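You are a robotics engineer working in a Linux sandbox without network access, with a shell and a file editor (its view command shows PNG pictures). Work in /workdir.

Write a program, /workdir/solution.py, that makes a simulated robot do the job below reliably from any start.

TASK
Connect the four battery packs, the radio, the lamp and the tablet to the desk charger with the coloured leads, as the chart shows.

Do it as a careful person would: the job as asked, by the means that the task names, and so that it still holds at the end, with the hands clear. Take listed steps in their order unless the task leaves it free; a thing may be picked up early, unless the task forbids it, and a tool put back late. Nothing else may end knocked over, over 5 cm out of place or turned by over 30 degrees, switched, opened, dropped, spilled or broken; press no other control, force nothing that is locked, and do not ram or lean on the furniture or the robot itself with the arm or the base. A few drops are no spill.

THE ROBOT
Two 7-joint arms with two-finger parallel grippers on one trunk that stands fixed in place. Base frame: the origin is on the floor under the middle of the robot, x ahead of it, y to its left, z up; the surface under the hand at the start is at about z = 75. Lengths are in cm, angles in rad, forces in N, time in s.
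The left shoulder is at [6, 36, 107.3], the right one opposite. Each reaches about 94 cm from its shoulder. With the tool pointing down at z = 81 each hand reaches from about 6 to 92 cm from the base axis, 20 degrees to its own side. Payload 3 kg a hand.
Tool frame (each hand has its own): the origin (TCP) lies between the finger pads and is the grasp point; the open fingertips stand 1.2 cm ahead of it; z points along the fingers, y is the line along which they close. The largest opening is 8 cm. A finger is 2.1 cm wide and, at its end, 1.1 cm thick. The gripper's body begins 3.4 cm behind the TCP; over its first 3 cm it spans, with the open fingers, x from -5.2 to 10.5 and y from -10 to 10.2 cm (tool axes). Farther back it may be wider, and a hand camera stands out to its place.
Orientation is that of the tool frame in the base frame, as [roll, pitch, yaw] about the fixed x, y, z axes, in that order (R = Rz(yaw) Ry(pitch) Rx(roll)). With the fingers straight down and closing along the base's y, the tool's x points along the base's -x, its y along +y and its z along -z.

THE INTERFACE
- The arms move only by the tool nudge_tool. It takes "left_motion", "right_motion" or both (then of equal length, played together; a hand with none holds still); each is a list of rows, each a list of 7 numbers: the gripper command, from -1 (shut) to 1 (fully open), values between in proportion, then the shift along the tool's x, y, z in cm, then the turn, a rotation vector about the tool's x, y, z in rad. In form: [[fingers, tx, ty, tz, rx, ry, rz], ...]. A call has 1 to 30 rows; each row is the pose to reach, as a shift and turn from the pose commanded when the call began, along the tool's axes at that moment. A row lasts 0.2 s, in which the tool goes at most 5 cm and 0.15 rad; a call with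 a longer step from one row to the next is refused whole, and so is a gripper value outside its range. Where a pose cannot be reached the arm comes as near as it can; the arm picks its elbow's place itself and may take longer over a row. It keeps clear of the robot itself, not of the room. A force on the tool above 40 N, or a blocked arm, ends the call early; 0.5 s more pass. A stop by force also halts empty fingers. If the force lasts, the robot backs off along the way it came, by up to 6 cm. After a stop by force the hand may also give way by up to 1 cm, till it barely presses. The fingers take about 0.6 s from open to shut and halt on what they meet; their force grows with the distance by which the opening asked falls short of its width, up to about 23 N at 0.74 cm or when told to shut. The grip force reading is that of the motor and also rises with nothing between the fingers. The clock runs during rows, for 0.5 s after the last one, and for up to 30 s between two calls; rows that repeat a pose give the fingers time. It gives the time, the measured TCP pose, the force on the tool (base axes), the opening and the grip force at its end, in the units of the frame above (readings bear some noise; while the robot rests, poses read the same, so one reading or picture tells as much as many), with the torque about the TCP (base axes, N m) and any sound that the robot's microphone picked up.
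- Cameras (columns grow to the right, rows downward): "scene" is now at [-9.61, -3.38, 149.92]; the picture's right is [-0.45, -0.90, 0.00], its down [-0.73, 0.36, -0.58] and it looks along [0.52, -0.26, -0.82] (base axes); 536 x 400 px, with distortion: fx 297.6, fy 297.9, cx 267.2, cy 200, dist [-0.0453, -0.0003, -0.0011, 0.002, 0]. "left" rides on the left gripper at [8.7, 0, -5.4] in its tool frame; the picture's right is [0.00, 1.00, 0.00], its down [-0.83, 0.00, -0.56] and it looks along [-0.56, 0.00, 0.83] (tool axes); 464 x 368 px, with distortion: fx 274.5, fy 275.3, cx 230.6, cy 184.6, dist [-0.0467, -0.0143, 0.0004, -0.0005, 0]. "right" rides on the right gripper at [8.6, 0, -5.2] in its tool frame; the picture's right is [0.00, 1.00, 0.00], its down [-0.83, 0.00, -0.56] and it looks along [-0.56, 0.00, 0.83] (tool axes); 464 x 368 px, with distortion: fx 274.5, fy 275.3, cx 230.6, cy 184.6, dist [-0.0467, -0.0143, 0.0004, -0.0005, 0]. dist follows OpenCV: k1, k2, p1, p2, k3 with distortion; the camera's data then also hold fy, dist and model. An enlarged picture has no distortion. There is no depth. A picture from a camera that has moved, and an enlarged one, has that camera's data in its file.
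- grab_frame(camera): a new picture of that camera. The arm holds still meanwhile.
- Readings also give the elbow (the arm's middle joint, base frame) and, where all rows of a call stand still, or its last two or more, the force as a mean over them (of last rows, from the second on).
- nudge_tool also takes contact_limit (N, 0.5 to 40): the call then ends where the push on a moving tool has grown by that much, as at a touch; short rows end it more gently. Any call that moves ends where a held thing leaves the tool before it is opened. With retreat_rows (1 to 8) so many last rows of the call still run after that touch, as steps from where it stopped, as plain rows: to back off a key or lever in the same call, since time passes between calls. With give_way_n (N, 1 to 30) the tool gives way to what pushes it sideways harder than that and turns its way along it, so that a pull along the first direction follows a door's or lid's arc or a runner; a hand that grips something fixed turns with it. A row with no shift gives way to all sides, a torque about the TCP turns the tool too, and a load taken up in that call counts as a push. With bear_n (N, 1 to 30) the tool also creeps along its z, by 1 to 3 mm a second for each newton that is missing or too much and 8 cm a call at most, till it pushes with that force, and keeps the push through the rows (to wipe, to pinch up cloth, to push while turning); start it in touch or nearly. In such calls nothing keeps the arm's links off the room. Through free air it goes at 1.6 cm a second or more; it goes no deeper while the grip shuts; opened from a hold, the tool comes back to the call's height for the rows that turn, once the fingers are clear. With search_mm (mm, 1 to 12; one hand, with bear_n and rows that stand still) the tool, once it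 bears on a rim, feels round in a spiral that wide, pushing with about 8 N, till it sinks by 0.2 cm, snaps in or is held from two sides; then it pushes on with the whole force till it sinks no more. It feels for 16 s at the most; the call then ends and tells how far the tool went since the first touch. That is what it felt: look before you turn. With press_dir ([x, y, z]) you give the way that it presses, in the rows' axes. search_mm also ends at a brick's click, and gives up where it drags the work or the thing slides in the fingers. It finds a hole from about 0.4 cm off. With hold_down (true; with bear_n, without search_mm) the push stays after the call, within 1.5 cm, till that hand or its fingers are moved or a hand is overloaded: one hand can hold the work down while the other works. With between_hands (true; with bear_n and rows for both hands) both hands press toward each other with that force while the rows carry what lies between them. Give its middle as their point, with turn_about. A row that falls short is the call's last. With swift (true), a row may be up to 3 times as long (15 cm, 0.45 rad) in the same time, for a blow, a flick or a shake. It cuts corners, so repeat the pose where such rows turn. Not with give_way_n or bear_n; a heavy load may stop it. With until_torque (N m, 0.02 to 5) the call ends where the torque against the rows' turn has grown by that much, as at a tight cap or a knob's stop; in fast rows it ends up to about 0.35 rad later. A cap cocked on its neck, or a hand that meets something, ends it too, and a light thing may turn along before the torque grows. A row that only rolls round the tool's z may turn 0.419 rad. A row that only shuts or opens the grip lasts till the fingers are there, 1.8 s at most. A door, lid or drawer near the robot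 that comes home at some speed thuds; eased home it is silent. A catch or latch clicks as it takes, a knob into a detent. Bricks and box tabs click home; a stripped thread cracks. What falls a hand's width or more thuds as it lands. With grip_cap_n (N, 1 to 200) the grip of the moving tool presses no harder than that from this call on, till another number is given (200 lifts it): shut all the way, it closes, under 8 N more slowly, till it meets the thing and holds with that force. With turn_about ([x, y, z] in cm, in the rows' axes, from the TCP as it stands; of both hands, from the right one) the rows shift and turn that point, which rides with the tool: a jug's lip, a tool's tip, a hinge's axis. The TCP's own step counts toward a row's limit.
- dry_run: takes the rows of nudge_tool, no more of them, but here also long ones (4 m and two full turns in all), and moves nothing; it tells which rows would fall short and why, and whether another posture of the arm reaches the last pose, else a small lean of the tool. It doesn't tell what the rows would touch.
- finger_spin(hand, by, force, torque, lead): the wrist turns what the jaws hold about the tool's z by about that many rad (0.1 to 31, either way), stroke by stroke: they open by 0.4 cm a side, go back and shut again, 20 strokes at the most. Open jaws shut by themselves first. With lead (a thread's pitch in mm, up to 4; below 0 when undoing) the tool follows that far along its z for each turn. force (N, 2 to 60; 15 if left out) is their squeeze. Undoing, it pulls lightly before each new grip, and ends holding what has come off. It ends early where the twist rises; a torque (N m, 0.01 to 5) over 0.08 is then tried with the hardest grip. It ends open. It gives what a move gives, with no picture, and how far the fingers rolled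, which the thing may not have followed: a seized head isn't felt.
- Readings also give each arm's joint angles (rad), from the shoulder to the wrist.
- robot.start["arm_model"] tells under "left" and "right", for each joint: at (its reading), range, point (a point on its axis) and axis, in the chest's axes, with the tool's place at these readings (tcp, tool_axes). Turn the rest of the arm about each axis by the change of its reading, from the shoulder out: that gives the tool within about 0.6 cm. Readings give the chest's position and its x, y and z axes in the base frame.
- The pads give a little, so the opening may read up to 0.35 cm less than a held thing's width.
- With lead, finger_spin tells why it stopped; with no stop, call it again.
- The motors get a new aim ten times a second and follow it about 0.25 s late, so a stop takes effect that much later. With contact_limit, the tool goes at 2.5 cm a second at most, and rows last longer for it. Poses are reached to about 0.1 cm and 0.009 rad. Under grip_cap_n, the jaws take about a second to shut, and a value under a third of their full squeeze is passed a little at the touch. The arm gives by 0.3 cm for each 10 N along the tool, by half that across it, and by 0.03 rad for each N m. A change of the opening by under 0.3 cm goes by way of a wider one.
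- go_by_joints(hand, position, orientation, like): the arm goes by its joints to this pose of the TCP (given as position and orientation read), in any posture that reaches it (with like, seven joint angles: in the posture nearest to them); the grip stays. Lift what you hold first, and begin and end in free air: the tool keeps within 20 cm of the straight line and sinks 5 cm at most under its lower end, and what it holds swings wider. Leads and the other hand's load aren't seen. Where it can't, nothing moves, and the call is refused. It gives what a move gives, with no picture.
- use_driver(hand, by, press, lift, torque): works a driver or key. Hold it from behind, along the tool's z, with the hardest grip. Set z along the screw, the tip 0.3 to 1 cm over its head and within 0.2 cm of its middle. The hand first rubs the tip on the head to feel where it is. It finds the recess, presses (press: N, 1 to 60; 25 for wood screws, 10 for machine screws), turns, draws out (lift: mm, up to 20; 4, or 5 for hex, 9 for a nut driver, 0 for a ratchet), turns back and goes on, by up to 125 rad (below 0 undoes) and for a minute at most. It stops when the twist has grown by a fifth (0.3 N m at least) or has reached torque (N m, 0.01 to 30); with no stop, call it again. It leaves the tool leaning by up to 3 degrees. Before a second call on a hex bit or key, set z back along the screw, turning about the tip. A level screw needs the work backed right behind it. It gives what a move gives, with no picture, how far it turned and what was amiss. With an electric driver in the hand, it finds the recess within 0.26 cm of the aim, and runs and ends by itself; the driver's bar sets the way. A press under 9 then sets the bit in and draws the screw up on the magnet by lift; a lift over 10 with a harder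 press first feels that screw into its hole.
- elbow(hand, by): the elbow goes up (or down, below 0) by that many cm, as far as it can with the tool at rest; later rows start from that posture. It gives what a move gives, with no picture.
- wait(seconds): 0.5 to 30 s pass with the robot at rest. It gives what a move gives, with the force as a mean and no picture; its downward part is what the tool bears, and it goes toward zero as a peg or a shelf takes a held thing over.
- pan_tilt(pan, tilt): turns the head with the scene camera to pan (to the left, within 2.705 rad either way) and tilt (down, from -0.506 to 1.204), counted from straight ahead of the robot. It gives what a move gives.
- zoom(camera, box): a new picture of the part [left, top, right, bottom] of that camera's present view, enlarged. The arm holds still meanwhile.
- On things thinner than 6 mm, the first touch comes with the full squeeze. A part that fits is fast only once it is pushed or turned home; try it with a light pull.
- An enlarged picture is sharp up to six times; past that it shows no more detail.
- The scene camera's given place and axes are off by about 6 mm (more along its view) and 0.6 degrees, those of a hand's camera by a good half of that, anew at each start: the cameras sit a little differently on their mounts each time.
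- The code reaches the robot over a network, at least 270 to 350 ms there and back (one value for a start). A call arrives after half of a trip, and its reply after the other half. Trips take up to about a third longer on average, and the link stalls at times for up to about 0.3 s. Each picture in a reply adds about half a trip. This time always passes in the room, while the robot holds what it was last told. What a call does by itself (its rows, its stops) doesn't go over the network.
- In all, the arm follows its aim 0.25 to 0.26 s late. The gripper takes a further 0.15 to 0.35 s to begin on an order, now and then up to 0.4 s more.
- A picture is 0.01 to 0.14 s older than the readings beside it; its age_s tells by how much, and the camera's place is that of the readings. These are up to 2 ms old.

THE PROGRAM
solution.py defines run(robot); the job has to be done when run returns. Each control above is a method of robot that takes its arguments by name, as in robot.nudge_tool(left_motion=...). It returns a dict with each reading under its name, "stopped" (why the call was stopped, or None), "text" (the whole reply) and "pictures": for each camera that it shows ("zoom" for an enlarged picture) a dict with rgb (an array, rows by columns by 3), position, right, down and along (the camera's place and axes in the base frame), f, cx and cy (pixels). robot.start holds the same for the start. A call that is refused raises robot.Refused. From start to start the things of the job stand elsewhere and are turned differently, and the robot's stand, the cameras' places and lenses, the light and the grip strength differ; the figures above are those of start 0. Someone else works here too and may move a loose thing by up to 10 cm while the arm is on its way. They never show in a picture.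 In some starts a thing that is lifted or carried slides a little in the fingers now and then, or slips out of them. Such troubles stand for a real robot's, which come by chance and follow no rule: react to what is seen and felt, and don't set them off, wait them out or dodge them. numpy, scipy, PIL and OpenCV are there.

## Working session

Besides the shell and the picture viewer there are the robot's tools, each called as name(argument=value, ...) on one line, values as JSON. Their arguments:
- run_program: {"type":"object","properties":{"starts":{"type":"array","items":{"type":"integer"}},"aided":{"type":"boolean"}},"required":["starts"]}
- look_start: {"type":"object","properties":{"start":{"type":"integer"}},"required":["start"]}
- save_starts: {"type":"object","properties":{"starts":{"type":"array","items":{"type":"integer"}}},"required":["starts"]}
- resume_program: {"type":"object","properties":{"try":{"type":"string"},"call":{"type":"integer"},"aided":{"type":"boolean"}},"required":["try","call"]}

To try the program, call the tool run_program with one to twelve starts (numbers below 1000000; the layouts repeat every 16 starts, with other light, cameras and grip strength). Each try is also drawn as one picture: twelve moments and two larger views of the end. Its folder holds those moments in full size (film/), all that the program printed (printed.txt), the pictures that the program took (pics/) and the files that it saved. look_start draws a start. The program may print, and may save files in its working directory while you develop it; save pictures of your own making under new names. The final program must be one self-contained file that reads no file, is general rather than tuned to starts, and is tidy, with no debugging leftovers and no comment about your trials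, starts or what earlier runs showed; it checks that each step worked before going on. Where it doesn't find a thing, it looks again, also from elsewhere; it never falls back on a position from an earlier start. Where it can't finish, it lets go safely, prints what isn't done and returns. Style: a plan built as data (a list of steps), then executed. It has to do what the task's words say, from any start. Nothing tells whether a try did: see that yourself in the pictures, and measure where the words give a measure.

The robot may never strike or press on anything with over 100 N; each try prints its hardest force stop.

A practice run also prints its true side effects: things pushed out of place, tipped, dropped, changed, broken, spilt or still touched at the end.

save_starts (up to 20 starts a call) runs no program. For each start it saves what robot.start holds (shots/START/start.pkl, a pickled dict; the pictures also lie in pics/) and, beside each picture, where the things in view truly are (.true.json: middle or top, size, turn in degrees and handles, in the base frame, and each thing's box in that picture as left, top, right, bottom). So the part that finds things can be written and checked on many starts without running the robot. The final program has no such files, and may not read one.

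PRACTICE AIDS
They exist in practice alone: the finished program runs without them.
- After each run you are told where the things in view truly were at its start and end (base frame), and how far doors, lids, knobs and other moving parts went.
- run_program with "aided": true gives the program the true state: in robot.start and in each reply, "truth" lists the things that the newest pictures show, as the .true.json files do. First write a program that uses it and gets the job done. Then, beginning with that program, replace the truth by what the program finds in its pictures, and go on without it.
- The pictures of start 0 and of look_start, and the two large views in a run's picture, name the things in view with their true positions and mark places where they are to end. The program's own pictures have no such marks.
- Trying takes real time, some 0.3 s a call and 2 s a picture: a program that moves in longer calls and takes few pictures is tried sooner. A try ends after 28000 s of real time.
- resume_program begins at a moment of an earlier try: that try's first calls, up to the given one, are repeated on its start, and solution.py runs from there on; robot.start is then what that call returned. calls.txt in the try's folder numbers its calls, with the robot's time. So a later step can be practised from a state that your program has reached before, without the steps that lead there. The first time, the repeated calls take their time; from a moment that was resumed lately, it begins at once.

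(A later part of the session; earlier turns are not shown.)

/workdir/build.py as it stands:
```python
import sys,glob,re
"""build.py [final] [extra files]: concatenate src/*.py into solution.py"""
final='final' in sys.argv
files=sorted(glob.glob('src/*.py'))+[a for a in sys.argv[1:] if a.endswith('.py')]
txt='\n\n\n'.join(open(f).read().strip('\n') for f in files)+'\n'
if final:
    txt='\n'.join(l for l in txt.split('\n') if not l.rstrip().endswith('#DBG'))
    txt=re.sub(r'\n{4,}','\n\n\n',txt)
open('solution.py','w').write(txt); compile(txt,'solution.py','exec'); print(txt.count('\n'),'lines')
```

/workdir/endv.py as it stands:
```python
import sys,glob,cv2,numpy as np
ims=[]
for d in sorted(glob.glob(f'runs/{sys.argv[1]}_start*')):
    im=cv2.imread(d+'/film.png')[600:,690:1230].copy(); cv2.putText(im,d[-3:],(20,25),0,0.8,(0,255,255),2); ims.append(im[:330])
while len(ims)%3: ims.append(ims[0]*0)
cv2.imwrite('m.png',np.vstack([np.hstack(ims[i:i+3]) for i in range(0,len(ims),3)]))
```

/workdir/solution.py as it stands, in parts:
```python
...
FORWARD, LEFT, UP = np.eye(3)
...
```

run_program(starts=[2,3,6,22])

```text
start 2: the program ran to its end; ended at 363 s after 142 calls; force stops 0; side effects: none; picture: runs/047_start2/film.png
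truly, at the start (base frame, cm): yellow charging lead middle [48.9, 5.9, 75.2]; yellow barrel plug middle [60.7, 9.4, 75.5], turned -85.0 degrees; yellow barrel plug middle [61.1, 4.6, 75.5], turned -85.0 degrees; black charging lead middle [56.6, 0.9, 75.2]; black barrel plug middle [69.1, 2.8, 75.5], turned -106.0 degrees; black barrel plug middle [67.8, -1.9, 75.5], turned -106.0 degrees; red charging lead middle [57.1, -18.4, 75.2]; red barrel plug middle [66.8, -10.9, 75.5], turned -64.0 degrees; red barrel plug middle [69.0, -15.2, 75.5], turned -64.0 degrees; blue charging lead middle [56.5, -33.5, 75.6]; blue barrel plug middle [66.7, -26.7, 75.5], turned -72.0 degrees; blue barrel plug middle [68.2, -31.3, 75.5], turned -72.0 degrees; green charging lead middle [50.0, -29.6, 75.2]; green flat plug middle [61.7, -33.3, 75.4], turned -118.0 degrees; green small plug middle [59.3, -37.4, 75.4], turned -118.0 degrees; orange charging lead middle [45.2, -42.3, 75.2]
truly, at the end (base frame, cm): yellow charging lead middle [48.9, 5.9, 75.2]; yellow barrel plug middle [60.7, 9.4, 75.5], turned -85.0 degrees; yellow barrel plug middle [61.1, 4.6, 75.5], turned -85.0 degrees; black charging lead middle [56.6, 0.9, 75.2]; black barrel plug middle [69.1, 2.8, 75.5], turned -106.0 degrees; black barrel plug middle [67.8, -1.9, 75.5], turned -106.0 degrees; red charging lead middle [56.9, -18.1, 75.2]; red barrel plug middle [66.8, -10.9, 75.5], turned -65.0 degrees; red barrel plug middle [68.9, -15.2, 75.5], turned -65.0 degrees; blue charging lead middle [48.3, -40.6, 75.5]; blue barrel plug middle [57.7, -32.4, 75.5], turned -61.0 degrees; blue barrel plug middle [59.3, -36.6, 75.5], turned -63.0 degrees; green charging lead middle [55.2, -27.8, 76.4]; green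 flat plug middle [70.3, -27.9, 78.6], turned -90.0 degrees; green small plug middle [45.4, -39.4, 75.8], turned -55.0 degrees; orange charging lead middle [45.2, -42.3, 75.2]
kink ['port C'] {} {'green'} ['port C']

start 3: the program ran to its end; ended at 365 s after 150 calls; force stops 0; side effects: none; picture: runs/047_start3/film.png
truly, at the start (base frame, cm): yellow charging lead middle [44.7, 19.8, 75.4]; yellow barrel plug middle [56.9, 20.3, 75.5], turned -96.0 degrees; yellow barrel plug middle [56.4, 15.7, 75.5], turned -105.0 degrees; black charging lead middle [44.4, 14.1, 75.2]; black barrel plug middle [55.2, 8.5, 75.5], turned -122.0 degrees; black barrel plug middle [52.4, 4.6, 75.5], turned -126.0 degrees; red charging lead middle [40.2, 0.7, 75.2]; red barrel plug middle [52.5, -0.3, 75.5], turned -106.0 degrees; red barrel plug middle [51.2, -4.9, 75.5], turned -106.0 degrees; blue charging lead middle [45.3, -9.3, 75.2]; blue barrel plug middle [57.6, -10.0, 75.5], turned -105.0 degrees; blue barrel plug middle [56.4, -14.7, 75.5], turned -105.0 degrees; green charging lead middle [36.0, -24.9, 75.3]; green flat plug middle [46.5, -19.0, 75.4], turned -68.0 degrees; green small plug middle [48.2, -23.4, 75.4], turned -72.0 degrees; orange charging lead middle [37.5, -30.3, 75.2]
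truly, at the end (base frame, cm): yellow charging lead middle [44.7, 19.8, 75.4]; yellow barrel plug middle [56.9, 20.3, 75.5], turned -96.0 degrees; yellow barrel plug middle [56.4, 15.7, 75.5], turned -105.0 degrees; black charging lead middle [44.4, 14.1, 75.2]; black barrel plug middle [55.2, 8.5, 75.5], turned -122.0 degrees; black barrel plug middle [52.4, 4.6, 75.5], turned -126.0 degrees; red charging lead middle [40.2, 0.6, 75.2]; red barrel plug middle [52.5, -0.3, 75.5], turned -106.0 degrees; red barrel plug middle [51.2, -4.9, 75.5], turned -104.0 degrees; blue charging lead middle [45.3, -9.3, 75.2]; blue barrel plug middle [57.6, -10.0, 75.5], turned -105.0 degrees; blue barrel plug middle [56.4, -14.7, 75.5], turned -105.0 degrees; green charging lead middle [41.8, -18.4, 76.1]; green flat plug middle [60.3, -17.9, 78.6], turned -90.0 degrees; green small plug middle [34.3, -30.5, 76.1], turned -170.0 degrees; orange charging lead middle [37.5, -30.3, 75.2]
kink ['port C'] {} {'green'} ['port C']

start 6: the program ran to its end; ended at 367 s after 146 calls; force stops 0; side effects: none; picture: runs/047_start6/film.png
truly, at the start (base frame, cm): yellow charging lead middle [36.6, 10.0, 75.2]; yellow barrel plug middle [48.9, 8.7, 75.5], turned -108.0 degrees; yellow barrel plug middle [47.4, 4.1, 75.5], turned -108.0 degrees; black charging lead middle [46.7, -5.4, 75.2]; black barrel plug middle [58.8, -2.9, 75.5], turned -90.0 degrees; black barrel plug middle [58.9, -7.7, 75.5], turned -90.0 degrees; red charging lead middle [42.4, -13.7, 75.2]; red barrel plug middle [54.6, -13.0, 75.5], turned -98.0 degrees; red barrel plug middle [54.0, -17.7, 75.5], turned -98.0 degrees; blue charging lead middle [44.2, -31.3, 75.3]; blue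 barrel plug middle [55.6, -27.1, 75.5], turned -81.0 degrees; blue barrel plug middle [56.4, -31.9, 75.5], turned -81.0 degrees; green charging lead middle [35.3, -27.2, 75.2]; green flat plug middle [47.3, -24.3, 75.4], turned -87.0 degrees; green small plug middle [47.4, -29.1, 75.4], turned -87.0 degrees; orange charging lead middle [43.8, -42.3, 75.2]
truly, at the end (base frame, cm): yellow charging lead middle [36.6, 10.0, 75.2]; yellow barrel plug middle [48.9, 8.7, 75.5], turned -108.0 degrees; yellow barrel plug middle [47.4, 4.1, 75.5], turned -108.0 degrees; black charging lead middle [46.7, -5.4, 75.2]; black barrel plug middle [58.8, -2.9, 75.5], turned -90.0 degrees; black barrel plug middle [58.9, -7.7, 75.5], turned -90.0 degrees; red charging lead middle [42.4, -13.6, 75.2]; red barrel plug middle [54.6, -13.0, 75.5], turned -97.0 degrees; red barrel plug middle [54.0, -17.7, 75.5], turned -102.0 degrees; blue charging lead middle [36.5, -40.3, 77.3]; blue barrel plug middle [44.1, -31.5, 75.5], turned 174.0 degrees; blue barrel plug middle [45.5, -32.8, 75.6], turned -144.0 degrees; green charging lead middle [44.3, -26.8, 75.9]; green flat plug middle [60.3, -27.9, 78.5], turned -90.0 degrees; green small plug middle [33.4, -40.8, 76.2], turned -29.0 degrees; orange charging lead middle [43.8, -42.3, 75.2]
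kink ['port C'] {} {'green'} ['port C']

start 22: the program ran to its end; ended at 368 s after 147 calls; force stops 0; side effects: none; picture: runs/047_start22/film.png
truly, at the start (base frame, cm): yellow charging lead middle [36.6, 10.0, 75.2]; yellow barrel plug middle [48.9, 8.6, 75.5], turned -108.0 degrees; yellow barrel plug middle [47.4, 4.1, 75.5], turned -108.0 degrees; black charging lead middle [46.7, -5.4, 75.2]; black barrel plug middle [58.8, -3.0, 75.5], turned -90.0 degrees; black barrel plug middle [58.9, -7.8, 75.5], turned -90.0 degrees; red charging lead middle [42.4, -13.7, 75.2]; red barrel plug middle [54.6, -13.0, 75.5], turned -98.0 degrees; red barrel plug middle [54.0, -17.8, 75.5], turned -98.0 degrees; blue charging lead middle [44.1, -31.4, 75.3]; blue barrel plug middle [55.6, -27.2, 75.5], turned -81.0 degrees; blue barrel plug middle [56.4, -31.9, 75.5], turned -81.0 degrees; green charging lead middle [35.3, -27.3, 75.2]; green flat plug middle [47.3, -24.3, 75.4], turned -87.0 degrees; green small plug middle [47.3, -29.2, 75.4], turned -87.0 degrees; orange charging lead middle [43.8, -42.3, 75.2]
truly, at the end (base frame, cm): yellow charging lead middle [36.6, 10.0, 75.2]; yellow barrel plug middle [48.9, 8.6, 75.5], turned -108.0 degrees; yellow barrel plug middle [47.4, 4.1, 75.5], turned -108.0 degrees; black charging lead middle [46.7, -5.4, 75.2]; black barrel plug middle [58.8, -3.0, 75.5], turned -90.0 degrees; black barrel plug middle [58.9, -7.8, 75.5], turned -90.0 degrees; red charging lead middle [42.4, -13.6, 75.2]; red barrel plug middle [54.6, -13.0, 75.5], turned -96.0 degrees; red barrel plug middle [54.0, -17.7, 75.5], turned -102.0 degrees; blue charging lead middle [34.9, -29.8, 75.4]; blue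 barrel plug middle [42.0, -40.5, 75.8], turned -150.0 degrees; blue barrel plug middle [43.0, -35.9, 75.5], turned -116.0 degrees; green charging lead middle [42.5, -27.5, 76.0]; green flat plug middle [60.3, -27.9, 78.6], turned -90.0 degrees; green small plug middle [35.9, -41.1, 76.0], turned -161.0 degrees; orange charging lead middle [43.8, -42.3, 75.2]
kink ['port C'] {} {'green'} ['port C']
```

```bash
cd /workdir && grep -c "GAVE UP" runs/047_*/log.txt; python build.py final && python names.py; awk 'length>130' solution.py | wc -l; grep -nE "log\(|DBG|keep\(|traceback|LIMIT" solution.py | head; rm -rf src_048; cp -r src src_048; cp solution.py final_048.py
```

```text
runs/047_start2/log.txt:0
runs/047_start22/log.txt:0
runs/047_start3/log.txt:0
runs/047_start6/log.txt:0
2099 lines
unused sort_colours mask
ATTR? self STEP 696
long lines 0
0
454:    light = np.log(face.mean(-1) + 6)
```

run_program(starts=[428,429,430,431,432,433,434,435,436,437,438,439])

```text
start 428: the program ran to its end; ended at 102 s after 53 calls; force stops 0; side effects: none; picture: runs/048_start428/film.png
truly, at the start (base frame, cm): yellow charging lead middle [40.7, 6.9, 75.2]; yellow barrel plug middle [52.6, 10.1, 75.5], turned -86.0 degrees; yellow barrel plug middle [52.9, 5.4, 75.5], turned -86.0 degrees; black charging lead middle [35.2, -8.7, 75.2]; black barrel plug middle [47.5, -8.1, 75.5], turned -99.0 degrees; black barrel plug middle [46.8, -12.9, 75.5], turned -99.0 degrees; red charging lead middle [35.9, -20.4, 75.2]; red barrel plug middle [47.6, -16.9, 75.5], turned -85.0 degrees; red barrel plug middle [48.1, -21.6, 75.5], turned -85.0 degrees; blue charging lead middle [42.7, -33.6, 75.2]; blue barrel plug middle [54.3, -32.6, 75.5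], turned -84.0 degrees; blue barrel plug middle [54.8, -37.3, 75.5], turned -83.0 degrees; green charging lead middle [35.9, -38.2, 75.2]; green flat plug middle [48.2, -37.7, 75.4], turned -99.0 degrees; green small plug middle [47.4, -42.4, 75.4], turned -99.0 degrees; orange charging lead middle [32.9, -47.7, 75.2]
truly, at the end (base frame, cm): yellow charging lead middle [40.7, 6.9, 75.2]; yellow barrel plug middle [52.6, 10.1, 75.5], turned -86.0 degrees; yellow barrel plug middle [52.9, 5.4, 75.5], turned -86.0 degrees; black charging lead middle [35.2, -8.7, 75.2]; black barrel plug middle [47.5, -8.1, 75.5], turned -99.0 degrees; black barrel plug middle [46.8, -12.9, 75.5], turned -99.0 degrees; red charging lead middle [35.9, -20.4, 75.2]; red barrel plug middle [47.6, -16.9, 75.5], turned -85.0 degrees; red barrel plug middle [48.1, -21.6, 75.5], turned -85.0 degrees; blue charging lead middle [42.7, -33.6, 75.2]; blue barrel plug middle [54.3, -32.6, 75.5], turned -84.0 degrees; blue barrel plug middle [54.8, -37.3, 75.5], turned -83.0 degrees; green charging lead middle [35.9, -38.2, 75.2]; green flat plug middle [48.2, -37.7, 75.4], turned -99.0 degrees; green small plug middle [47.4, -42.4, 75.4], turned -99.0 degrees; orange charging lead middle [32.9, -47.7, 75.2]
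Stopped: the arm can't get there clear of the wall and of itself
Not plugged in, or not fully: port 1, port 2, port 3, port 4, pack 1, pack 2, pack 3, pack 4, port A, port B, port C, radio, lamp, tablet

start 429: the program ran to its end; ended at 1820 s after 775 calls; force stops 0; side effects: none; picture: runs/048_start429/film.png
truly, at the start (base frame, cm): yellow charging lead middle [54.9, 9.8, 75.2]; yellow barrel plug middle [67.1, 12.1, 75.5], turned -91.0 degrees; yellow barrel plug middle [67.0, 7.3, 75.5], turned -91.0 degrees; black charging lead middle [54.1, 3.4, 75.2]; black barrel plug middle [66.4, 3.8, 75.5], turned -99.0 degrees; black barrel plug middle [65.6, -0.9, 75.5], turned -99.0 degrees; red charging lead middle [55.4, -4.7, 76.5]; red barrel plug middle [67.4, -2.7, 75.5], turned -103.0 degrees; red barrel plug middle [67.1, -7.5, 75.5], turned -46.0 degrees; blue charging lead middle [54.4, -9.7, 75.3]; blue barrel plug middle [65.9, -14.3, 75.5], turned -125.0 degrees; blue barrel plug middle [63.1, -18.2, 75.5], turned -123.0 degrees; green charging lead middle [56.8, -29.5, 75.2]; green flat plug middle [69.0, -28.0, 75.4], turned -94.0 degrees; green small plug middle [68.6, -32.8, 75.4], turned -94.0 degrees; orange charging lead middle [52.5, -44.0, 75.2]
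truly, at the end (base frame, cm): yellow charging lead middle [64.9, -3.6, 77.1]; yellow barrel plug middle [75.3, -10.3, 78.6], turned -88.0 degrees; yellow barrel plug middle [75.3, 3.5, 78.6], turned -90.0 degrees; black charging lead middle [64.1, 4.0, 76.4]; black barrel plug middle [75.3, 10.3, 78.6], turned -90.0 degrees; black barrel plug middle [75.3, -4.5, 78.6], turned -90.0 degrees; red charging lead middle [64.5, -3.5, 76.9]; red barrel plug middle [75.3, 6.9, 78.6], turned -90.0 degrees; red barrel plug middle [75.3, -13.2, 78.6], turned -89.0 degrees; blue charging lead middle [66.4, 2.7, 76.9]; blue barrel plug middle [75.3, -7.4, 78.6], turned -90.0 degrees; blue barrel plug middle [75.3, 13.7, 78.6], turned -90.0 degrees; green charging lead middle [66.0, -36.6, 76.7]; green flat plug middle [75.3, -22.9, 78.6], turned -90.0 degrees; green small plug middle [75.2, -50.7, 78.6], turned -90.0 degrees; orange charging lead middle [65.0, -29.2, 76.7]
All leads are connected.

start 430: the program ran to its end; ended at 2064 s after 847 calls; force stops 0; side effects: none; picture: runs/048_start430/film.png
truly, at the start (base frame, cm): yellow charging lead middle [29.6, 4.8, 75.2]; yellow barrel plug middle [39.1, 11.1, 75.5], turned -69.0 degrees; yellow barrel plug middle [42.1, 8.2, 75.5], turned -73.0 degrees; black charging lead middle [31.9, -0.7, 76.4]; black barrel plug middle [43.7, 2.8, 75.7], turned -73.0 degrees; black barrel plug middle [43.9, -2.0, 75.5], turned -100.0 degrees; red charging lead middle [41.8, -0.8, 75.2]; red barrel plug middle [53.2, 3.5, 75.5], turned -80.0 degrees; red barrel plug middle [54.1, -1.2, 75.5], turned -80.0 degrees; blue charging lead middle [38.6, -17.9, 75.2]; blue barrel plug middle [50.6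, -15.0, 75.5], turned -87.0 degrees; blue barrel plug middle [50.8, -19.7, 75.5], turned -87.0 degrees; green charging lead middle [39.1, -27.9, 75.2]; green flat plug middle [50.9, -24.6, 75.4], turned -86.0 degrees; green small plug middle [51.1, -29.4, 75.4], turned -86.0 degrees; orange charging lead middle [31.2, -36.0, 75.2]
truly, at the end (base frame, cm): yellow charging lead middle [45.0, -3.7, 77.0]; yellow barrel plug middle [55.3, -10.3, 78.5], turned -90.0 degrees; yellow barrel plug middle [55.3, 3.5, 78.6], turned -90.0 degrees; black charging lead middle [43.9, 3.6, 76.7]; black barrel plug middle [55.3, 10.3, 78.6], turned -90.0 degrees; black barrel plug middle [55.3, -4.4, 78.6], turned -6.0 degrees; red charging lead middle [44.6, -2.9, 76.4]; red barrel plug middle [55.3, 6.9, 78.5], turned -90.0 degrees; red barrel plug middle [55.3, -13.2, 78.6], turned -90.0 degrees; blue charging lead middle [46.6, 3.1, 77.8]; blue barrel plug middle [55.3, -7.4, 78.6], turned 96.0 degrees; blue barrel plug middle [55.3, 13.7, 78.6], turned -3.0 degrees; green charging lead middle [45.9, -36.7, 76.6]; green flat plug middle [55.3, -23.0, 78.6], turned -87.0 degrees; green small plug middle [55.2, -50.7, 78.6], turned -90.0 degrees; orange charging lead middle [45.1, -29.5, 76.6]
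All leads are connected.

start 431: the program ran to its end; ended at 1494 s after 619 calls; force stops 0; side effects: none; picture: runs/048_start431/film.png
truly, at the start (base frame, cm): yellow charging lead middle [50.8, 4.6, 75.2]; yellow barrel plug middle [63.0, 6.4, 75.5], turned -92.0 degrees; yellow barrel plug middle [62.8, 1.6, 75.5], turned -92.0 degrees; black charging lead middle [47.0, -8.7, 75.4]; black barrel plug middle [57.9, -2.8, 75.6], turned -70.0 degrees; black barrel plug middle [59.1, -7.2, 75.6], turned -71.0 degrees; red charging lead middle [52.8, -8.5, 75.2]; red barrel plug middle [64.2, -13.2, 75.5], turned -125.0 degrees; red barrel plug middle [61.5, -17.1, 75.5], turned -123.0 degrees; blue charging lead middle [47.7, -24.4, 75.2]; blue barrel plug middle [59.6, -21.3, 75.5], turned -86.0 degrees; blue barrel plug middle [59.9, -26.1, 75.5], turned -86.0 degrees; green charging lead middle [44.4, -33.8, 75.3]; green flat plug middle [56.9, -33.6, 75.4], turned -96.0 degrees; green small plug middle [55.4, -38.2, 75.5], turned -101.0 degrees; orange charging lead middle [51.9, -33.5, 75.4]
truly, at the end (base frame, cm): yellow charging lead middle [54.8, -8.1, 76.9]; yellow barrel plug middle [65.3, -15.3, 78.5], turned -90.0 degrees; yellow barrel plug middle [65.3, -1.5, 78.6], turned -90.0 degrees; black charging lead middle [54.0, -3.3, 76.5]; black barrel plug middle [65.3, 5.3, 78.6], turned -89.0 degrees; black barrel plug middle [65.3, -9.4, 78.6], turned -91.0 degrees; red charging lead middle [54.9, -8.0, 76.7]; red barrel plug middle [65.3, 1.9, 78.5], turned -90.0 degrees; red barrel plug middle [65.3, -18.2, 78.6], turned -91.0 degrees; blue charging lead middle [56.3, -2.0, 77.1]; blue barrel plug middle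 [65.3, -12.4, 78.6], turned -90.0 degrees; blue barrel plug middle [65.3, 8.7, 78.6], turned -89.0 degrees; green charging lead middle [56.1, -41.4, 76.6]; green flat plug middle [65.3, -27.9, 78.6], turned -90.0 degrees; green small plug middle [65.2, -55.7, 78.6], turned -90.0 degrees; orange charging lead middle [55.5, -34.1, 76.1]
All leads are connected.

start 432: the program ran to its end; ended at 1462 s after 630 calls; force stops 0; side effects: none; picture: runs/048_start432/film.png
truly, at the start (base frame, cm): yellow charging lead middle [34.5, 0.9, 75.2]; yellow barrel plug middle [46.7, 2.2, 75.5], turned -95.0 degrees; yellow barrel plug middle [46.3, -2.6, 75.5], turned -95.0 degrees; black charging lead middle [41.4, -8.7, 75.2]; black barrel plug middle [52.7, -3.8, 75.5], turned -77.0 degrees; black barrel plug middle [53.8, -8.4, 75.5], turned -77.0 degrees; red charging lead middle [37.9, -17.7, 75.2]; red barrel plug middle [49.4, -13.1, 75.5], turned -79.0 degrees; red barrel plug middle [50.1, -17.8, 75.5], turned -80.0 degrees; blue charging lead middle [32.5, -24.7, 75.3]; blue barrel plug middle [44.0, -26.0, 75.5], turned -111.0 degrees; blue barrel plug middle [44.0, -30.7, 75.5], turned -111.0 degrees; green charging lead middle [41.9, -33.6, 75.2]; green flat plug middle [54.0, -35.8, 75.4], turned -111.0 degrees; green small plug middle [52.2, -40.2, 75.4], turned -112.0 degrees; orange charging lead middle [33.3, -44.0, 75.2]
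truly, at the end (base frame, cm): yellow charging lead middle [44.8, -13.4, 77.0]; yellow barrel plug middle [55.3, -20.3, 78.6], turned -90.0 degrees; yellow barrel plug middle [55.3, -6.5, 78.6], turned -90.0 degrees; black charging lead middle [43.9, -7.2, 76.4]; black barrel plug middle [55.3, 0.3, 78.6], turned -90.0 degrees; black barrel plug middle [55.3, -14.5, 78.6], turned -90.0 degrees; red charging lead middle [44.5, -13.6, 76.7]; red barrel plug middle [55.3, -3.1, 78.6], turned -90.0 degrees; red barrel plug middle [55.3, -23.2, 78.6], turned -90.0 degrees; blue charging lead middle [46.4, -7.0, 77.1]; blue barrel plug middle [55.3, -17.4, 78.6], turned -90.0 degrees; blue barrel plug middle [55.3, 3.7, 78.6], turned -90.0 degrees; green charging lead middle [46.0, -46.7, 76.5]; green flat plug middle [55.3, -32.9, 78.6], turned -89.0 degrees; green small plug middle [55.2, -60.7, 78.6], turned -90.0 degrees; orange charging lead middle [45.9, -39.9, 76.4]
All leads are connected.

start 433: the program ran to its end; ended at 1658 s after 700 calls; force stops 0; side effects: none; picture: runs/048_start433/film.png
truly, at the start (base frame, cm): yellow charging lead middle [43.0, 9.7, 75.2]; yellow barrel plug middle [55.3, 9.3, 75.5], turned -103.0 degrees; yellow barrel plug middle [54.2, 4.6, 75.5], turned -103.0 degrees; black charging lead middle [44.7, -13.6, 75.3]; black barrel plug middle [54.5, -6.2, 75.5], turned -63.0 degrees; black barrel plug middle [56.7, -10.5, 75.5], turned -63.0 degrees; red charging lead middle [33.1, -19.1, 75.3]; red barrel plug middle [45.1, -14.5, 75.5], turned -75.0 degrees; red barrel plug middle [44.5, -19.1, 75.6], turned -69.0 degrees; blue charging lead middle [41.2, -23.9, 75.3]; blue barrel plug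 middle [52.0, -20.5, 75.5], turned -86.0 degrees; blue barrel plug middle [54.2, -24.5, 75.5], turned -83.0 degrees; green charging lead middle [40.3, -37.5, 75.2]; green flat plug middle [52.5, -35.7, 75.4], turned -93.0 degrees; green small plug middle [52.1, -40.5, 75.4], turned -93.0 degrees; orange charging lead middle [35.2, -54.0, 75.2]
truly, at the end (base frame, cm): yellow charging lead middle [44.8, -13.3, 76.9]; yellow barrel plug middle [55.3, -20.3, 78.6], turned -90.0 degrees; yellow barrel plug middle [55.3, -6.5, 78.6], turned -90.0 degrees; black charging lead middle [44.1, -5.9, 76.5]; black barrel plug middle [55.3, 0.3, 78.6], turned -90.0 degrees; black barrel plug middle [55.3, -14.5, 78.6], turned -90.0 degrees; red charging lead middle [44.4, -13.1, 76.8]; red barrel plug middle [55.3, -3.1, 78.6], turned -89.0 degrees; red barrel plug middle [55.3, -23.2, 78.6], turned -90.0 degrees; blue charging lead middle [46.4, -7.2, 76.8]; blue barrel plug middle [55.3, -17.4, 78.6], turned -90.0 degrees; blue barrel plug middle [55.3, 3.7, 78.5], turned -89.0 degrees; green charging lead middle [46.2, -47.6, 77.1]; green flat plug middle [55.3, -32.9, 78.6], turned -90.0 degrees; green small plug middle [55.2, -60.7, 78.6], turned -90.0 degrees; orange charging lead middle [45.1, -39.4, 76.7]
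All leads are connected.

start 434: the program ran to its end; ended at 1441 s after 581 calls; force stops 0; side effects: none; picture: runs/048_start434/film.png
truly, at the start (base frame, cm): yellow charging lead middle [48.9, 5.9, 75.2]; yellow barrel plug middle [60.7, 9.4, 75.5], turned -85.0 degrees; yellow barrel plug middle [61.1, 4.6, 75.5], turned -85.0 degrees; black charging lead middle [56.6, 0.9, 75.2]; black barrel plug middle [69.1, 2.7, 75.5], turned -106.0 degrees; black barrel plug middle [67.8, -1.9, 75.5], turned -106.0 degrees; red charging lead middle [57.1, -18.4, 75.2]; red barrel plug middle [66.8, -10.9, 75.5], turned -64.0 degrees; red barrel plug middle [68.9, -15.2, 75.5], turned -64.0 degrees; blue charging lead middle [56.5, -33.6, 75.6]; blue barrel plug middle [66.7, -26.8, 75.5], turned -72.0 degrees; blue barrel plug middle [68.2, -31.3, 75.5], turned -72.0 degrees; green charging lead middle [49.9, -29.6, 75.2]; green flat plug middle [61.7, -33.3, 75.4], turned -118.0 degrees; green small plug middle [59.3, -37.5, 75.4], turned -118.0 degrees; orange charging lead middle [45.2, -42.3, 75.2]
truly, at the end (base frame, cm): yellow charging lead middle [59.9, -8.3, 76.8]; yellow barrel plug middle [70.3, -15.3, 78.5], turned -90.0 degrees; yellow barrel plug middle [70.3, -1.5, 78.6], turned -89.0 degrees; black charging lead middle [59.0, -3.4, 76.6]; black barrel plug middle [70.3, 5.3, 78.6], turned -90.0 degrees; black barrel plug middle [70.3, -9.5, 78.6], turned -90.0 degrees; red charging lead middle [59.5, -8.9, 76.6]; red barrel plug middle [70.3, 1.9, 78.5], turned -90.0 degrees; red barrel plug middle [70.3, -18.2, 78.6], turned -90.0 degrees; blue charging lead middle [60.2, -3.2, 78.6]; blue barrel plug middle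 [70.3, -12.4, 78.6], turned -90.0 degrees; blue barrel plug middle [70.3, 8.7, 78.6], turned -90.0 degrees; green charging lead middle [61.0, -42.2, 76.8]; green flat plug middle [70.3, -27.9, 78.6], turned -90.0 degrees; green small plug middle [70.2, -55.7, 78.6], turned -90.0 degrees; orange charging lead middle [60.2, -34.3, 76.4]
All leads are connected.

start 435: the program ran to its end; ended at 1362 s after 569 calls; force stops 0; side effects: none; picture: runs/048_start435/film.png
truly, at the start (base frame, cm): yellow charging lead middle [44.7, 19.8, 75.4]; yellow barrel plug middle [56.9, 20.3, 75.5], turned -96.0 degrees; yellow barrel plug middle [56.4, 15.7, 75.5], turned -105.0 degrees; black charging lead middle [44.4, 14.1, 75.2]; black barrel plug middle [55.2, 8.5, 75.5], turned -122.0 degrees; red charging lead middle [40.2, 0.7, 75.2]; red barrel plug middle [52.5, -0.3, 75.5], turned -106.0 degrees; red barrel plug middle [51.2, -4.9, 75.5], turned -106.0 degrees; blue charging lead middle [45.3, -9.3, 75.2]; blue barrel plug middle [57.6, -10.0, 75.5], turned -105.0 degrees; blue barrel plug middle [56.4, -14.7, 75.5], turned -105.0 degrees; green charging lead middle [36.0, -24.9, 75.3]; green flat plug middle [46.5, -19.0, 75.4], turned -68.0 degrees; green small plug middle [48.2, -23.4, 75.4], turned -72.0 degrees; orange charging lead middle [37.5, -30.3, 75.2]; orange flat plug middle [49.8, -30.9, 75.4], turned -101.0 degrees
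truly, at the end (base frame, cm): yellow charging lead middle [49.9, 2.2, 76.8]; yellow barrel plug middle [60.3, -5.3, 78.6], turned -90.0 degrees; yellow barrel plug middle [60.3, 8.5, 78.6], turned -90.0 degrees; black charging lead middle [48.9, 8.1, 76.5]; black barrel plug middle [60.3, 15.3, 78.6], turned -90.0 degrees; black barrel plug middle [60.3, 0.5, 78.6], turned -90.0 degrees; red charging lead middle [49.5, 1.2, 76.5]; red barrel plug middle [60.3, 11.9, 78.5], turned -90.0 degrees; red barrel plug middle [60.3, -8.2, 78.6], turned -90.0 degrees; blue charging lead middle [51.3, 8.1, 77.2]; blue barrel plug middle [60.3, -2.4, 78.6], turned -90.0 degrees; blue barrel plug middle [60.3, 18.7, 78.6], turned -90.0 degrees; green charging lead middle [51.0, -31.5, 76.7]; green flat plug middle [60.3, -17.9, 78.6], turned -90.0 degrees; green small plug middle [60.2, -45.7, 78.6], turned -90.0 degrees; orange charging lead middle [50.2, -24.4, 76.5]
All leads are connected.

start 436: the program ran to its end; ended at 1501 s after 615 calls; force stops 0; side effects: none; picture: runs/048_start436/film.png
truly, at the start (base frame, cm): yellow charging lead middle [48.3, -2.7, 75.2]; yellow barrel plug middle [60.3, 0.4, 75.5], turned -86.0 degrees; yellow barrel plug middle [60.6, -4.4, 75.5], turned -86.0 degrees; black charging lead middle [50.5, -10.8, 75.2]; black barrel plug middle [62.7, -9.7, 75.5], turned -96.0 degrees; black barrel plug middle [62.2, -14.5, 75.5], turned -96.0 degrees; red charging lead middle [50.4, -20.7, 75.2]; red barrel plug middle [62.6, -21.7, 75.5], turned -106.0 degrees; red barrel plug middle [61.3, -26.3, 75.5], turned -106.0 degrees; blue charging lead middle [48.4, -29.2, 75.2]; blue barrel plug middle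 [61.0, -30.0, 75.5], turned -95.0 degrees; blue barrel plug middle [59.3, -33.6, 75.5], turned -102.0 degrees; green charging lead middle [51.3, -38.4, 75.2]; green flat plug middle [63.5, -40.7, 75.4], turned -107.0 degrees; green small plug middle [61.5, -44.9, 75.4], turned -113.0 degrees; orange charging lead middle [45.8, -57.5, 75.4]
truly, at the end (base frame, cm): yellow charging lead middle [59.9, -18.3, 76.8]; yellow barrel plug middle [70.3, -25.3, 78.6], turned -90.0 degrees; yellow barrel plug middle [70.3, -11.5, 78.6], turned -90.0 degrees; black charging lead middle [58.9, -11.9, 76.4]; black barrel plug middle [70.3, -4.7, 78.6], turned -90.0 degrees; black barrel plug middle [70.3, -19.5, 78.6], turned -90.0 degrees; red charging lead middle [59.5, -18.5, 76.6]; red barrel plug middle [70.3, -8.1, 78.5], turned -90.0 degrees; red barrel plug middle [70.3, -28.2, 78.6], turned -90.0 degrees; blue charging lead middle [61.3, -11.9, 77.2]; blue barrel plug middle [70.3, -22.4, 78.6], turned -90.0 degrees; blue barrel plug middle [70.3, -1.3, 78.6], turned -90.0 degrees; green charging lead middle [60.9, -51.8, 76.6]; green flat plug middle [70.3, -38.0, 78.6], turned -87.0 degrees; green small plug middle [70.2, -65.7, 78.6], turned -90.0 degrees; orange charging lead middle [64.0, -42.5, 77.4]
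All leads are connected.

start 437: the program ran to its end; ended at 1567 s after 635 calls; force stops 1, the hardest at 40 N; side effects: none; picture: runs/048_start437/film.png
truly, at the start (base frame, cm): yellow charging lead middle [33.9, -7.7, 75.2]; yellow barrel plug middle [46.2, -8.1, 75.6], turned -106.0 degrees; yellow barrel plug middle [45.0, -13.1, 75.6], turned -99.0 degrees; black charging lead middle [47.1, -8.5, 75.2]; black barrel plug middle [58.5, -3.6, 75.5], turned -78.0 degrees; black barrel plug middle [59.4, -8.3, 75.5], turned -78.0 degrees; red charging lead middle [45.7, -16.5, 75.2]; red barrel plug middle [57.7, -13.8, 75.5], turned -89.0 degrees; red barrel plug middle [57.8, -18.6, 75.5], turned -89.0 degrees; blue charging lead middle [40.7, -25.0, 75.2]; blue barrel plug middle [52.4, -28.8, 75.5], turned -120.0 degrees; blue barrel plug middle [50.0, -33.0, 75.5], turned -120.0 degrees; green charging lead middle [41.6, -48.5, 75.2]; green flat plug middle [52.2, -42.2, 75.4], turned -70.0 degrees; green small plug middle [53.7, -46.8, 75.4], turned -70.0 degrees; orange charging lead middle [46.0, -56.1, 75.2]
truly, at the end (base frame, cm): yellow charging lead middle [50.0, -18.8, 76.9]; yellow barrel plug middle [60.3, -25.3, 78.5], turned -90.0 degrees; yellow barrel plug middle [60.3, -11.5, 78.6], turned -90.0 degrees; black charging lead middle [48.9, -12.0, 76.5]; black barrel plug middle [60.3, -4.7, 78.6], turned -90.0 degrees; black barrel plug middle [60.3, -19.5, 78.5], turned -90.0 degrees; red charging lead middle [49.5, -18.4, 76.4]; red barrel plug middle [60.3, -8.1, 78.6], turned -89.0 degrees; red barrel plug middle [60.3, -28.2, 78.6], turned -89.0 degrees; blue charging lead middle [51.2,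 -11.9, 77.3]; blue barrel plug middle [60.3, -22.4, 78.6], turned -90.0 degrees; blue barrel plug middle [60.3, -1.3, 78.6], turned -90.0 degrees; green charging lead middle [50.9, -51.6, 76.7]; green flat plug middle [60.3, -37.9, 78.5], turned -89.0 degrees; green small plug middle [60.2, -65.7, 78.6], turned -90.0 degrees; orange charging lead middle [50.1, -44.5, 76.5]
All leads are connected.

start 438: the program ran to its end; ended at 1869 s after 789 calls; force stops 0; side effects: none; picture: runs/048_start438/film.png
truly, at the start (base frame, cm): yellow charging lead middle [36.6, 10.0, 75.2]; yellow barrel plug middle [48.9, 8.6, 75.5], turned -108.0 degrees; yellow barrel plug middle [47.4, 4.1, 75.5], turned -108.0 degrees; black charging lead middle [46.7, -5.4, 75.2]; black barrel plug middle [58.8, -3.0, 75.5], turned -90.0 degrees; black barrel plug middle [58.9, -7.8, 75.5], turned -90.0 degrees; red charging lead middle [42.4, -13.7, 75.2]; red barrel plug middle [54.6, -13.0, 75.5], turned -98.0 degrees; red barrel plug middle [54.0, -17.8, 75.5], turned -98.0 degrees; blue charging lead middle [44.1, -31.4, 75.3]; blue barrel plug middle [55.6, -27.2, 75.5], turned -81.0 degrees; blue barrel plug middle [56.4, -31.9, 75.5], turned -81.0 degrees; green charging lead middle [35.3, -27.3, 75.2]; green flat plug middle [47.3, -24.3, 75.4], turned -87.0 degrees; green small plug middle [47.3, -29.2, 75.4], turned -87.0 degrees; orange charging lead middle [43.8, -42.3, 75.2]
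truly, at the end (base frame, cm): yellow charging lead middle [49.9, -8.2, 76.9]; yellow barrel plug middle [60.3, -15.3, 78.6], turned -90.0 degrees; yellow barrel plug middle [60.3, -1.5, 78.6], turned -90.0 degrees; black charging lead middle [48.9, -2.3, 76.4]; black barrel plug middle [60.3, 5.3, 78.6], turned -90.0 degrees; black barrel plug middle [60.3, -9.5, 78.6], turned -90.0 degrees; red charging lead middle [49.8, -8.4, 76.6]; red barrel plug middle [60.3, 1.9, 78.5], turned -90.0 degrees; red barrel plug middle [60.3, -18.2, 78.6], turned -90.0 degrees; blue charging lead middle [50.5, -2.4, 78.3]; blue barrel plug middle [60.3, -12.4, 78.6], turned -90.0 degrees; blue barrel plug middle [60.3, 8.7, 78.6], turned -90.0 degrees; green charging lead middle [50.9, -41.3, 76.5]; green flat plug middle [60.3, -27.9, 78.5], turned -90.0 degrees; green small plug middle [60.2, -55.7, 78.6], turned -90.0 degrees; orange charging lead middle [50.1, -34.3, 76.7]
All leads are connected.

start 439: the program ran to its end; ended at 1493 s after 618 calls; force stops 0; side effects: none; picture: runs/048_start439/film.png
truly, at the start (base frame, cm): yellow charging lead middle [46.7, 17.1, 75.4]; yellow barrel plug middle [57.7, 23.2, 75.5], turned -69.0 degrees; yellow barrel plug middle [58.5, 18.6, 75.5], turned -75.0 degrees; black charging lead middle [45.7, 8.6, 75.4]; black barrel plug middle [57.7, 7.3, 75.5], turned -104.0 degrees; black barrel plug middle [56.7, 2.7, 75.5], turned -106.0 degrees; red charging lead middle [40.8, -5.7, 75.2]; red barrel plug middle [52.3, -2.4, 75.5], turned -84.0 degrees; red barrel plug middle [53.1, -4.8, 75.5], turned -80.0 degrees; blue charging lead middle [40.7, -11.1, 75.4]; blue barrel plug middle [53.1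, -10.5, 75.5], turned -97.0 degrees; blue barrel plug middle [52.2, -15.2, 75.5], turned -101.0 degrees; green charging lead middle [41.9, -18.4, 75.2]; green flat plug middle [54.1, -20.4, 75.4], turned -110.0 degrees; green small plug middle [52.3, -24.8, 75.4], turned -110.0 degrees; orange charging lead middle [46.5, -28.3, 75.2]
truly, at the end (base frame, cm): yellow charging lead middle [49.9, 1.7, 76.7]; yellow barrel plug middle [60.3, -5.3, 78.6], turned -89.0 degrees; yellow barrel plug middle [60.3, 8.5, 78.5], turned -90.0 degrees; black charging lead middle [49.0, 8.7, 76.3]; black barrel plug middle [60.3, 15.3, 78.5], turned -89.0 degrees; black barrel plug middle [60.3, 0.5, 78.6], turned -90.0 degrees; red charging lead middle [49.5, 1.3, 76.8]; red barrel plug middle [60.3, 11.9, 78.5], turned -90.0 degrees; red barrel plug middle [60.3, -8.2, 78.6], turned -90.0 degrees; blue charging lead middle [51.4, 8.0, 77.1]; blue barrel plug middle [60.3, -2.4, 78.6], turned -90.0 degrees; blue barrel plug middle [60.3, 18.7, 78.6], turned -90.0 degrees; green charging lead middle [50.9, -31.8, 76.6]; green flat plug middle [60.2, -18.0, 78.6], turned -86.0 degrees; green small plug middle [60.2, -45.7, 78.6], turned -90.0 degrees; orange charging lead middle [50.6, -24.7, 76.3]
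All leads are connected.
```

```bash
cd /workdir; cut -c1-260 runs/048_start428/calls.txt | tail -32; python endv.py 048
```

```text
22 36.3 s go_by_joints
23 39.0 s nudge_tool
24 39.4 s zoom
25 42.5 s nudge_tool
26 42.9 s zoom
27 47.3 s nudge_tool
28 47.6 s zoom
29 50.2 s nudge_tool
30 50.5 s zoom
31 53.3 s nudge_tool
32 53.7 s zoom
33 55.9 s nudge_tool
34 56.2 s zoom
35 59.0 s nudge_tool
36 59.3 s zoom
37 61.7 s nudge_tool
38 62.0 s zoom
39 75.4 s nudge_tool
40 80.0 s nudge_tool
41 80.3 s zoom
42 81.9 s nudge_tool
43 83.1 s go_by_joints
44 86.1 s nudge_tool
45 88.9 s nudge_tool
46 89.2 s zoom
47 92.2 s nudge_tool
48 93.6 s nudge_tool
49 95.1 s go_by_joints
50 97.3 s nudge_tool
51 98.7 s nudge_tool
52 99.8 s go_by_joints
53 102.2 s nudge_tool
```

View /workdir/m.png

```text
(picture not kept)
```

```bash
cd /workdir && sed -n 175,300p src/50_job.py; cat src/05_arm.py
```

```text
        table = desk.table[::5, ::5]
        if self.tint is None:
            shade, seen = view.sample(table)
            self.tint = np.median(shade[seen], 0)
            log("TINT", self.tint); keep("tint", self.tint)  #DBG
        return view.sort_colours(self.tint, table)

    def look_down(self, place, height, span=None):
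        """A picture of the table around a place, from nearly straight above."""
        desk, rotation = self.desk, attitude(0, -0.25)
        eye = np.array([min(place[0] - 0.2 * height, desk.face - 12), place[1], desk.top + height])
        self.travel(*desk.off_the_wall(*within_reach(eye - rotation @ CAMERA_IN_TOOL, rotation)), opening=8)
        view = self.look(place if span else None, span)
        desk.note_leads(view)
        return view

    def sockets_for(self, colour):
        return [socket for socket, its in self.colour_of.items() if its == colour]

    def loose(self, colour):
        """The sockets that still wait for a plug of this colour."""
        return [socket for socket in self.sockets_for(colour) if socket not in self.desk.plugged]

    def leads_before(self, colour):
        """The sockets of each lead that is connected before this one."""
        return [self.sockets_for(other) for other in COLOURS if other not in self.order[self.order.index(colour):]]

    def in_the_way(self, socket, leads):
        """How far the plug for this socket, or its cable near it, lies within the loops of these leads."""
        if socket not in self.desk.lying:
            return -np.inf
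        return self.desk.intrusion(leads, np.array([self.desk.lying[socket].point(along) for along in (0.5, -4, -8)])).max()

    def connected(self):
        """The sockets of each lead that is plugged in at both ends."""
        return [self.sockets_for(colour) for colour in COLOURS if not self.loose(colour)]

    def entangled(self, socket):
        """How far back the plug for this socket has to be drawn to be clear of the connected leads, or 0."""
        plug, colours = self.desk.lying[socket], [colour for colour in COLOURS if not self.loose(colour)]
        return threaded(self.desk, plug, colours) or 1.5 * hemmed_in(self.desk, plug, colours)

    def open_leads(self):
        return [colour for colour in COLOURS if self.loose(colour)]

    def note_plugs(self, colour, spotted):
        """Keeps where the loose plugs of a lead lie; gives the sockets whose plugs were among the spotted."""
        sockets, lying = self.loose(colour), self.desk.lying
        if colour == "black":  # the shadow along the wall looks like a black lead
            spotted = [fits for fits in spotted if all(plug.middle[1] > self.desk.wall + 1.5 for plug in fits.values())]
        plugs = best_plugs(spotted, [PLUG_FOR[socket] for socket in sockets])

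        def strayed(order):
            return sum(np.linalg.norm(plug.middle - lying[socket].middle) if socket in lying else 10
                       for socket, plug in zip(sockets, order) if plug)

        if PLUG_FOR[sockets[0]] == "round":
            plugs = min(itertools.permutations(plugs), key=strayed)
        found = {socket: plug for socket, plug in zip(sockets, plugs) if plug}
        lying.update(found)
        log("  found", found)  #DBG
        return list(found)

    def scan(self, colours, closer=False):
        """Looks over the whole table for the loose plugs of these leads."""
        desk = self.desk
        height, rows, count = (24, (-8, -21), 4) if closer else (30, (-15.5,), 3)
        places = grid(desk.face + np.array(rows), np.linspace(desk.wall + 14, desk.edge - 14, count), desk.top).reshape(-1, 3)
        if abs(places[-1, 1] - self.hand.position[1]) < abs(places[0, 1] - self.hand.position[1]):
            places = places[::-1]
        return self.look_for(colours, places, height)

    def look_for(self, colours, places, height):
        """Looks down at these places for the loose plugs of these leads; gives the sockets whose plugs were seen."""
        desk, spotted = self.desk, {colour: [] for colour in colours}
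        for place in places:
            with contextlib.suppress(Awkward):
                view = self.look_down(place, height)
                for colour in colours:
                    kinds = [PLUG_FOR[socket] for socket in self.loose(colour)]
                    spotted[colour] += spot_plugs(view, colour, kinds, desk.table[:, desk.around(place, 21)[1]])
        return [socket for colour in colours for socket in self.note_plugs(colour, spotted[colour])]

    def find_plugs(self):
        """Finds all loose plugs, with a closer look if one is missing."""
        colours = self.open_leads()
        if len(self.scan(colours)) < sum(len(self.loose(colour)) for colour in colours):
            self.scan(colours, closer=True)

    def search(self, socket, closer):
        """Scans the table for the plug for this socket; true if it is seen, or a round one that serves as well."""
        seen = self.scan([self.colour_of[socket]], closer)
        if seen and socket not in seen and PLUG_FOR[socket] == "round":
            self.desk.lying[socket] = self.desk.lying.pop(seen[0])
            return True
        return socket in seen

    def locate(self, socket):
        """The plug for this socket in a fresh picture from above, and that picture."""
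        colour, desk = self.colour_of[socket], self.desk
        kinds = [PLUG_FOR[its] for its in self.loose(colour)]
        for closer in (None, False, True):
            if closer is not None and not self.search(socket, closer):
                continue
            for _ in range(2 if socket in desk.lying else 0):
                place = desk.lying[socket].middle
                view = self.look_down(place, 24, 26)
                if socket not in self.note_plugs(colour, spot_plugs(view, colour, kinds, desk.table[desk.around(place, 14)])):
                    break
                if np.linalg.norm(desk.lying[socket].middle - place) < 5:
                    return desk.lying[socket], view
        desk.lying.pop(socket, None)
        raise Lost("its plug wasn't found")

    # ---- handling a plug

    def pick(self, socket, goal, misses, even_if_entangled):
        """Takes the plug for this socket from the table, in a grip that suits the `goal` socket if there is one."""
        hand, desk = self.hand, self.desk
        plug, above = self.locate(socket)
        if self.entangled(socket) and not even_if_entangled:
            raise Blocked("its plug is entangled with another lead")
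        grasp, most_pitch = self.approach(plug, goal, misses)
        views = [above, self.look(plug.middle, 9)]
        lying, leaning = (fit_plug(plug, views, spread) for spread in (LYING, LEANING))
        closer = leaning if leaning.match > lying.match + 0.04 else lying
# ---------------------------------------------------------------- arm

JOINT_MARGINS = np.array([0.6, 0.5, 0.6, 0.2, 0.45, 0.35, 0.45])
EASY_POSTURE, WRIST = np.array([0.8, 0.3, -0.8, 2.3, 0.4, 0.8, -0.3]), 5
SWING_STEP, SWING_STEPS = 0.15, 24


class Arm:
    """Foresees the arm's postures, many at once; like the robot, it moves the joints as little as it can."""

    def __init__(self, start, side):
        model, chest = start["arm_model"][side], np.array(start["chest axes"], float)
        self.zero, self.ends = np.array(model["at"], float), np.array(model["range"], float)
        self.points = np.array([*model["point"], model["tcp"]], float) @ chest + start["chest position"]
        self.axes, self.tool = np.array(model["axis"], float) @ chest, (np.array(model["tool_axes"], float) @ chest).T
        self.ends[WRIST, 0] = 0.0  # the hand would flip over if the wrist passed through straight
        self.wall = -np.inf

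    def frames(self, postures):
        """The joints' points and axes, and the tool's position and rotation."""
        point, rotation = np.tile(self.points[0], (len(postures), 1)), np.tile(np.eye(3), (len(postures), 1, 1))
        points, axes = [], []
        for link, axis, angle in zip(np.diff(self.points, axis=0), self.axes, (postures - self.zero).T[..., None, None]):
            points.append(point)
            axes.append(rotation @ axis)
            cross = np.cross(np.eye(3), axis)
            rotation = rotation @ (np.eye(3) + np.sin(angle) * cross + (1 - np.cos(angle)) * cross @ cross)
            point = point + rotation @ link
        return np.stack(points, 1), np.stack(axes, 1), point, rotation @ self.tool

    def toward(self, postures, position, rotation, drift=0.0):
        """One step of the joints toward a pose; `drift` is followed as far as it leaves the tool at rest."""
        points, axes, tool, tool_axes = self.frames(postures)
        rates = np.concatenate([np.cross(axes, tool[:, None] - points) / 30, axes], -1)
        error = np.c_[(position - tool) / 30, np.cross(tool_axes, rotation, axis=-2).sum(-1) / 2]
        error -= ((drift + np.zeros_like(postures))[:, None] @ rates)[:, 0]
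        step = rates @ np.linalg.solve(rates.transpose(0, 2, 1) @ rates + 1e-5 * np.eye(6), error[..., None])
        return postures + drift + np.clip(step[..., 0], -0.5, 0.5)

    def track(self, postures, poses):
        """The postures along the poses."""
        way = []
        for pose in poses:
            postures = self.toward(self.toward(postures, *pose), *pose)
            way.append(postures)
        return np.array(way)

    def slack(self, postures):
        """1 or more for a posture well clear of the wall, the trunk and the joints' ends, 0 where it meets one."""
        flat = postures.reshape(-1, 7)
        points, axes = self.frames(flat)[:2]
        wrist = points[:, 5] + np.multiply.outer((-1, 7), axes[:, 5])
        return np.min([(points[:, 3, 1] - 6 * np.abs(axes[:, 3, 1]) - 7 - self.wall) / 6,
                       (wrist[..., 1].min(0) - 7 - self.wall) / 3,
                       (np.linalg.norm((wrist - points[:, 0])[..., :2], axis=-1).min(0) - 21) / 5,
                       (np.minimum(flat - self.ends[:, 0], self.ends[:, 1] - flat) / JOINT_MARGINS).min(1)],
                      0).reshape(postures.shape[:-1])

    def swings(self, posture):
        """The postures with the same pose of the tool, in a row with this one in its middle."""
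        points, axes, tool, tool_axes = self.frames(posture[None])
        free = np.linalg.svd(np.c_[np.cross(axes[0], tool - points[0]), axes[0]])[0][:, -1]
        rows, drift = [np.array([posture, posture])], np.array([-free, free])
        for _ in range(SWING_STEPS):
            drift = SWING_STEP * drift / np.linalg.norm(drift, axis=1, keepdims=True)
            rows.append(self.toward(self.toward(rows[-1], tool, tool_axes, drift), tool, tool_axes))
            drift = rows[-1] - rows[-2]
        rows = np.array(rows)
        return np.r_[rows[:0:-1, 0], rows[:, 1]]

    def best_swing(self, posture, poses):
        """The postures by which to swing the elbow before going through the poses, and the least slack on the way."""
        slack = self.slack(self.track(posture[None], poses)).min()
        if slack > 1:
            return [], slack
        row = self.swings(posture)
        there = self.slack(row)
        there = np.where(there >= min(0.5, there[SWING_STEPS] - 0.05), np.inf, there - 0.5)
        there = np.r_[np.minimum.accumulate(there[SWING_STEPS::-1])[:0:-1], np.minimum.accumulate(there[SWING_STEPS:])]
        slack = np.minimum(there, ndimage.minimum_filter(self.slack(self.track(row, poses)).min(0), 3))
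        steps = np.arange(len(row)) - SWING_STEPS
        best = np.argmax(np.minimum(slack, 1.3) - 0.012 * np.abs(steps) + 0.1 * (steps == 0))
        count = int(np.ceil(abs(steps[best]) / 3))
        return row[np.linspace(SWING_STEPS, best, count + 1)[1:].round().astype(int)], slack[best]

    def easy_posture(self, pose, near):
        """A posture with slack for this pose, not farther than need be from another one."""
        start = [part[0] for part in self.frames(EASY_POSTURE[None])[2:]]
        row = self.swings(self.track(EASY_POSTURE[None], poses_along(start, [pose], 3.0))[-1, 0])
        return row[np.argmax(np.minimum(self.slack(row), 1) - 0.1 * np.linalg.norm(row - near, axis=1))]
```

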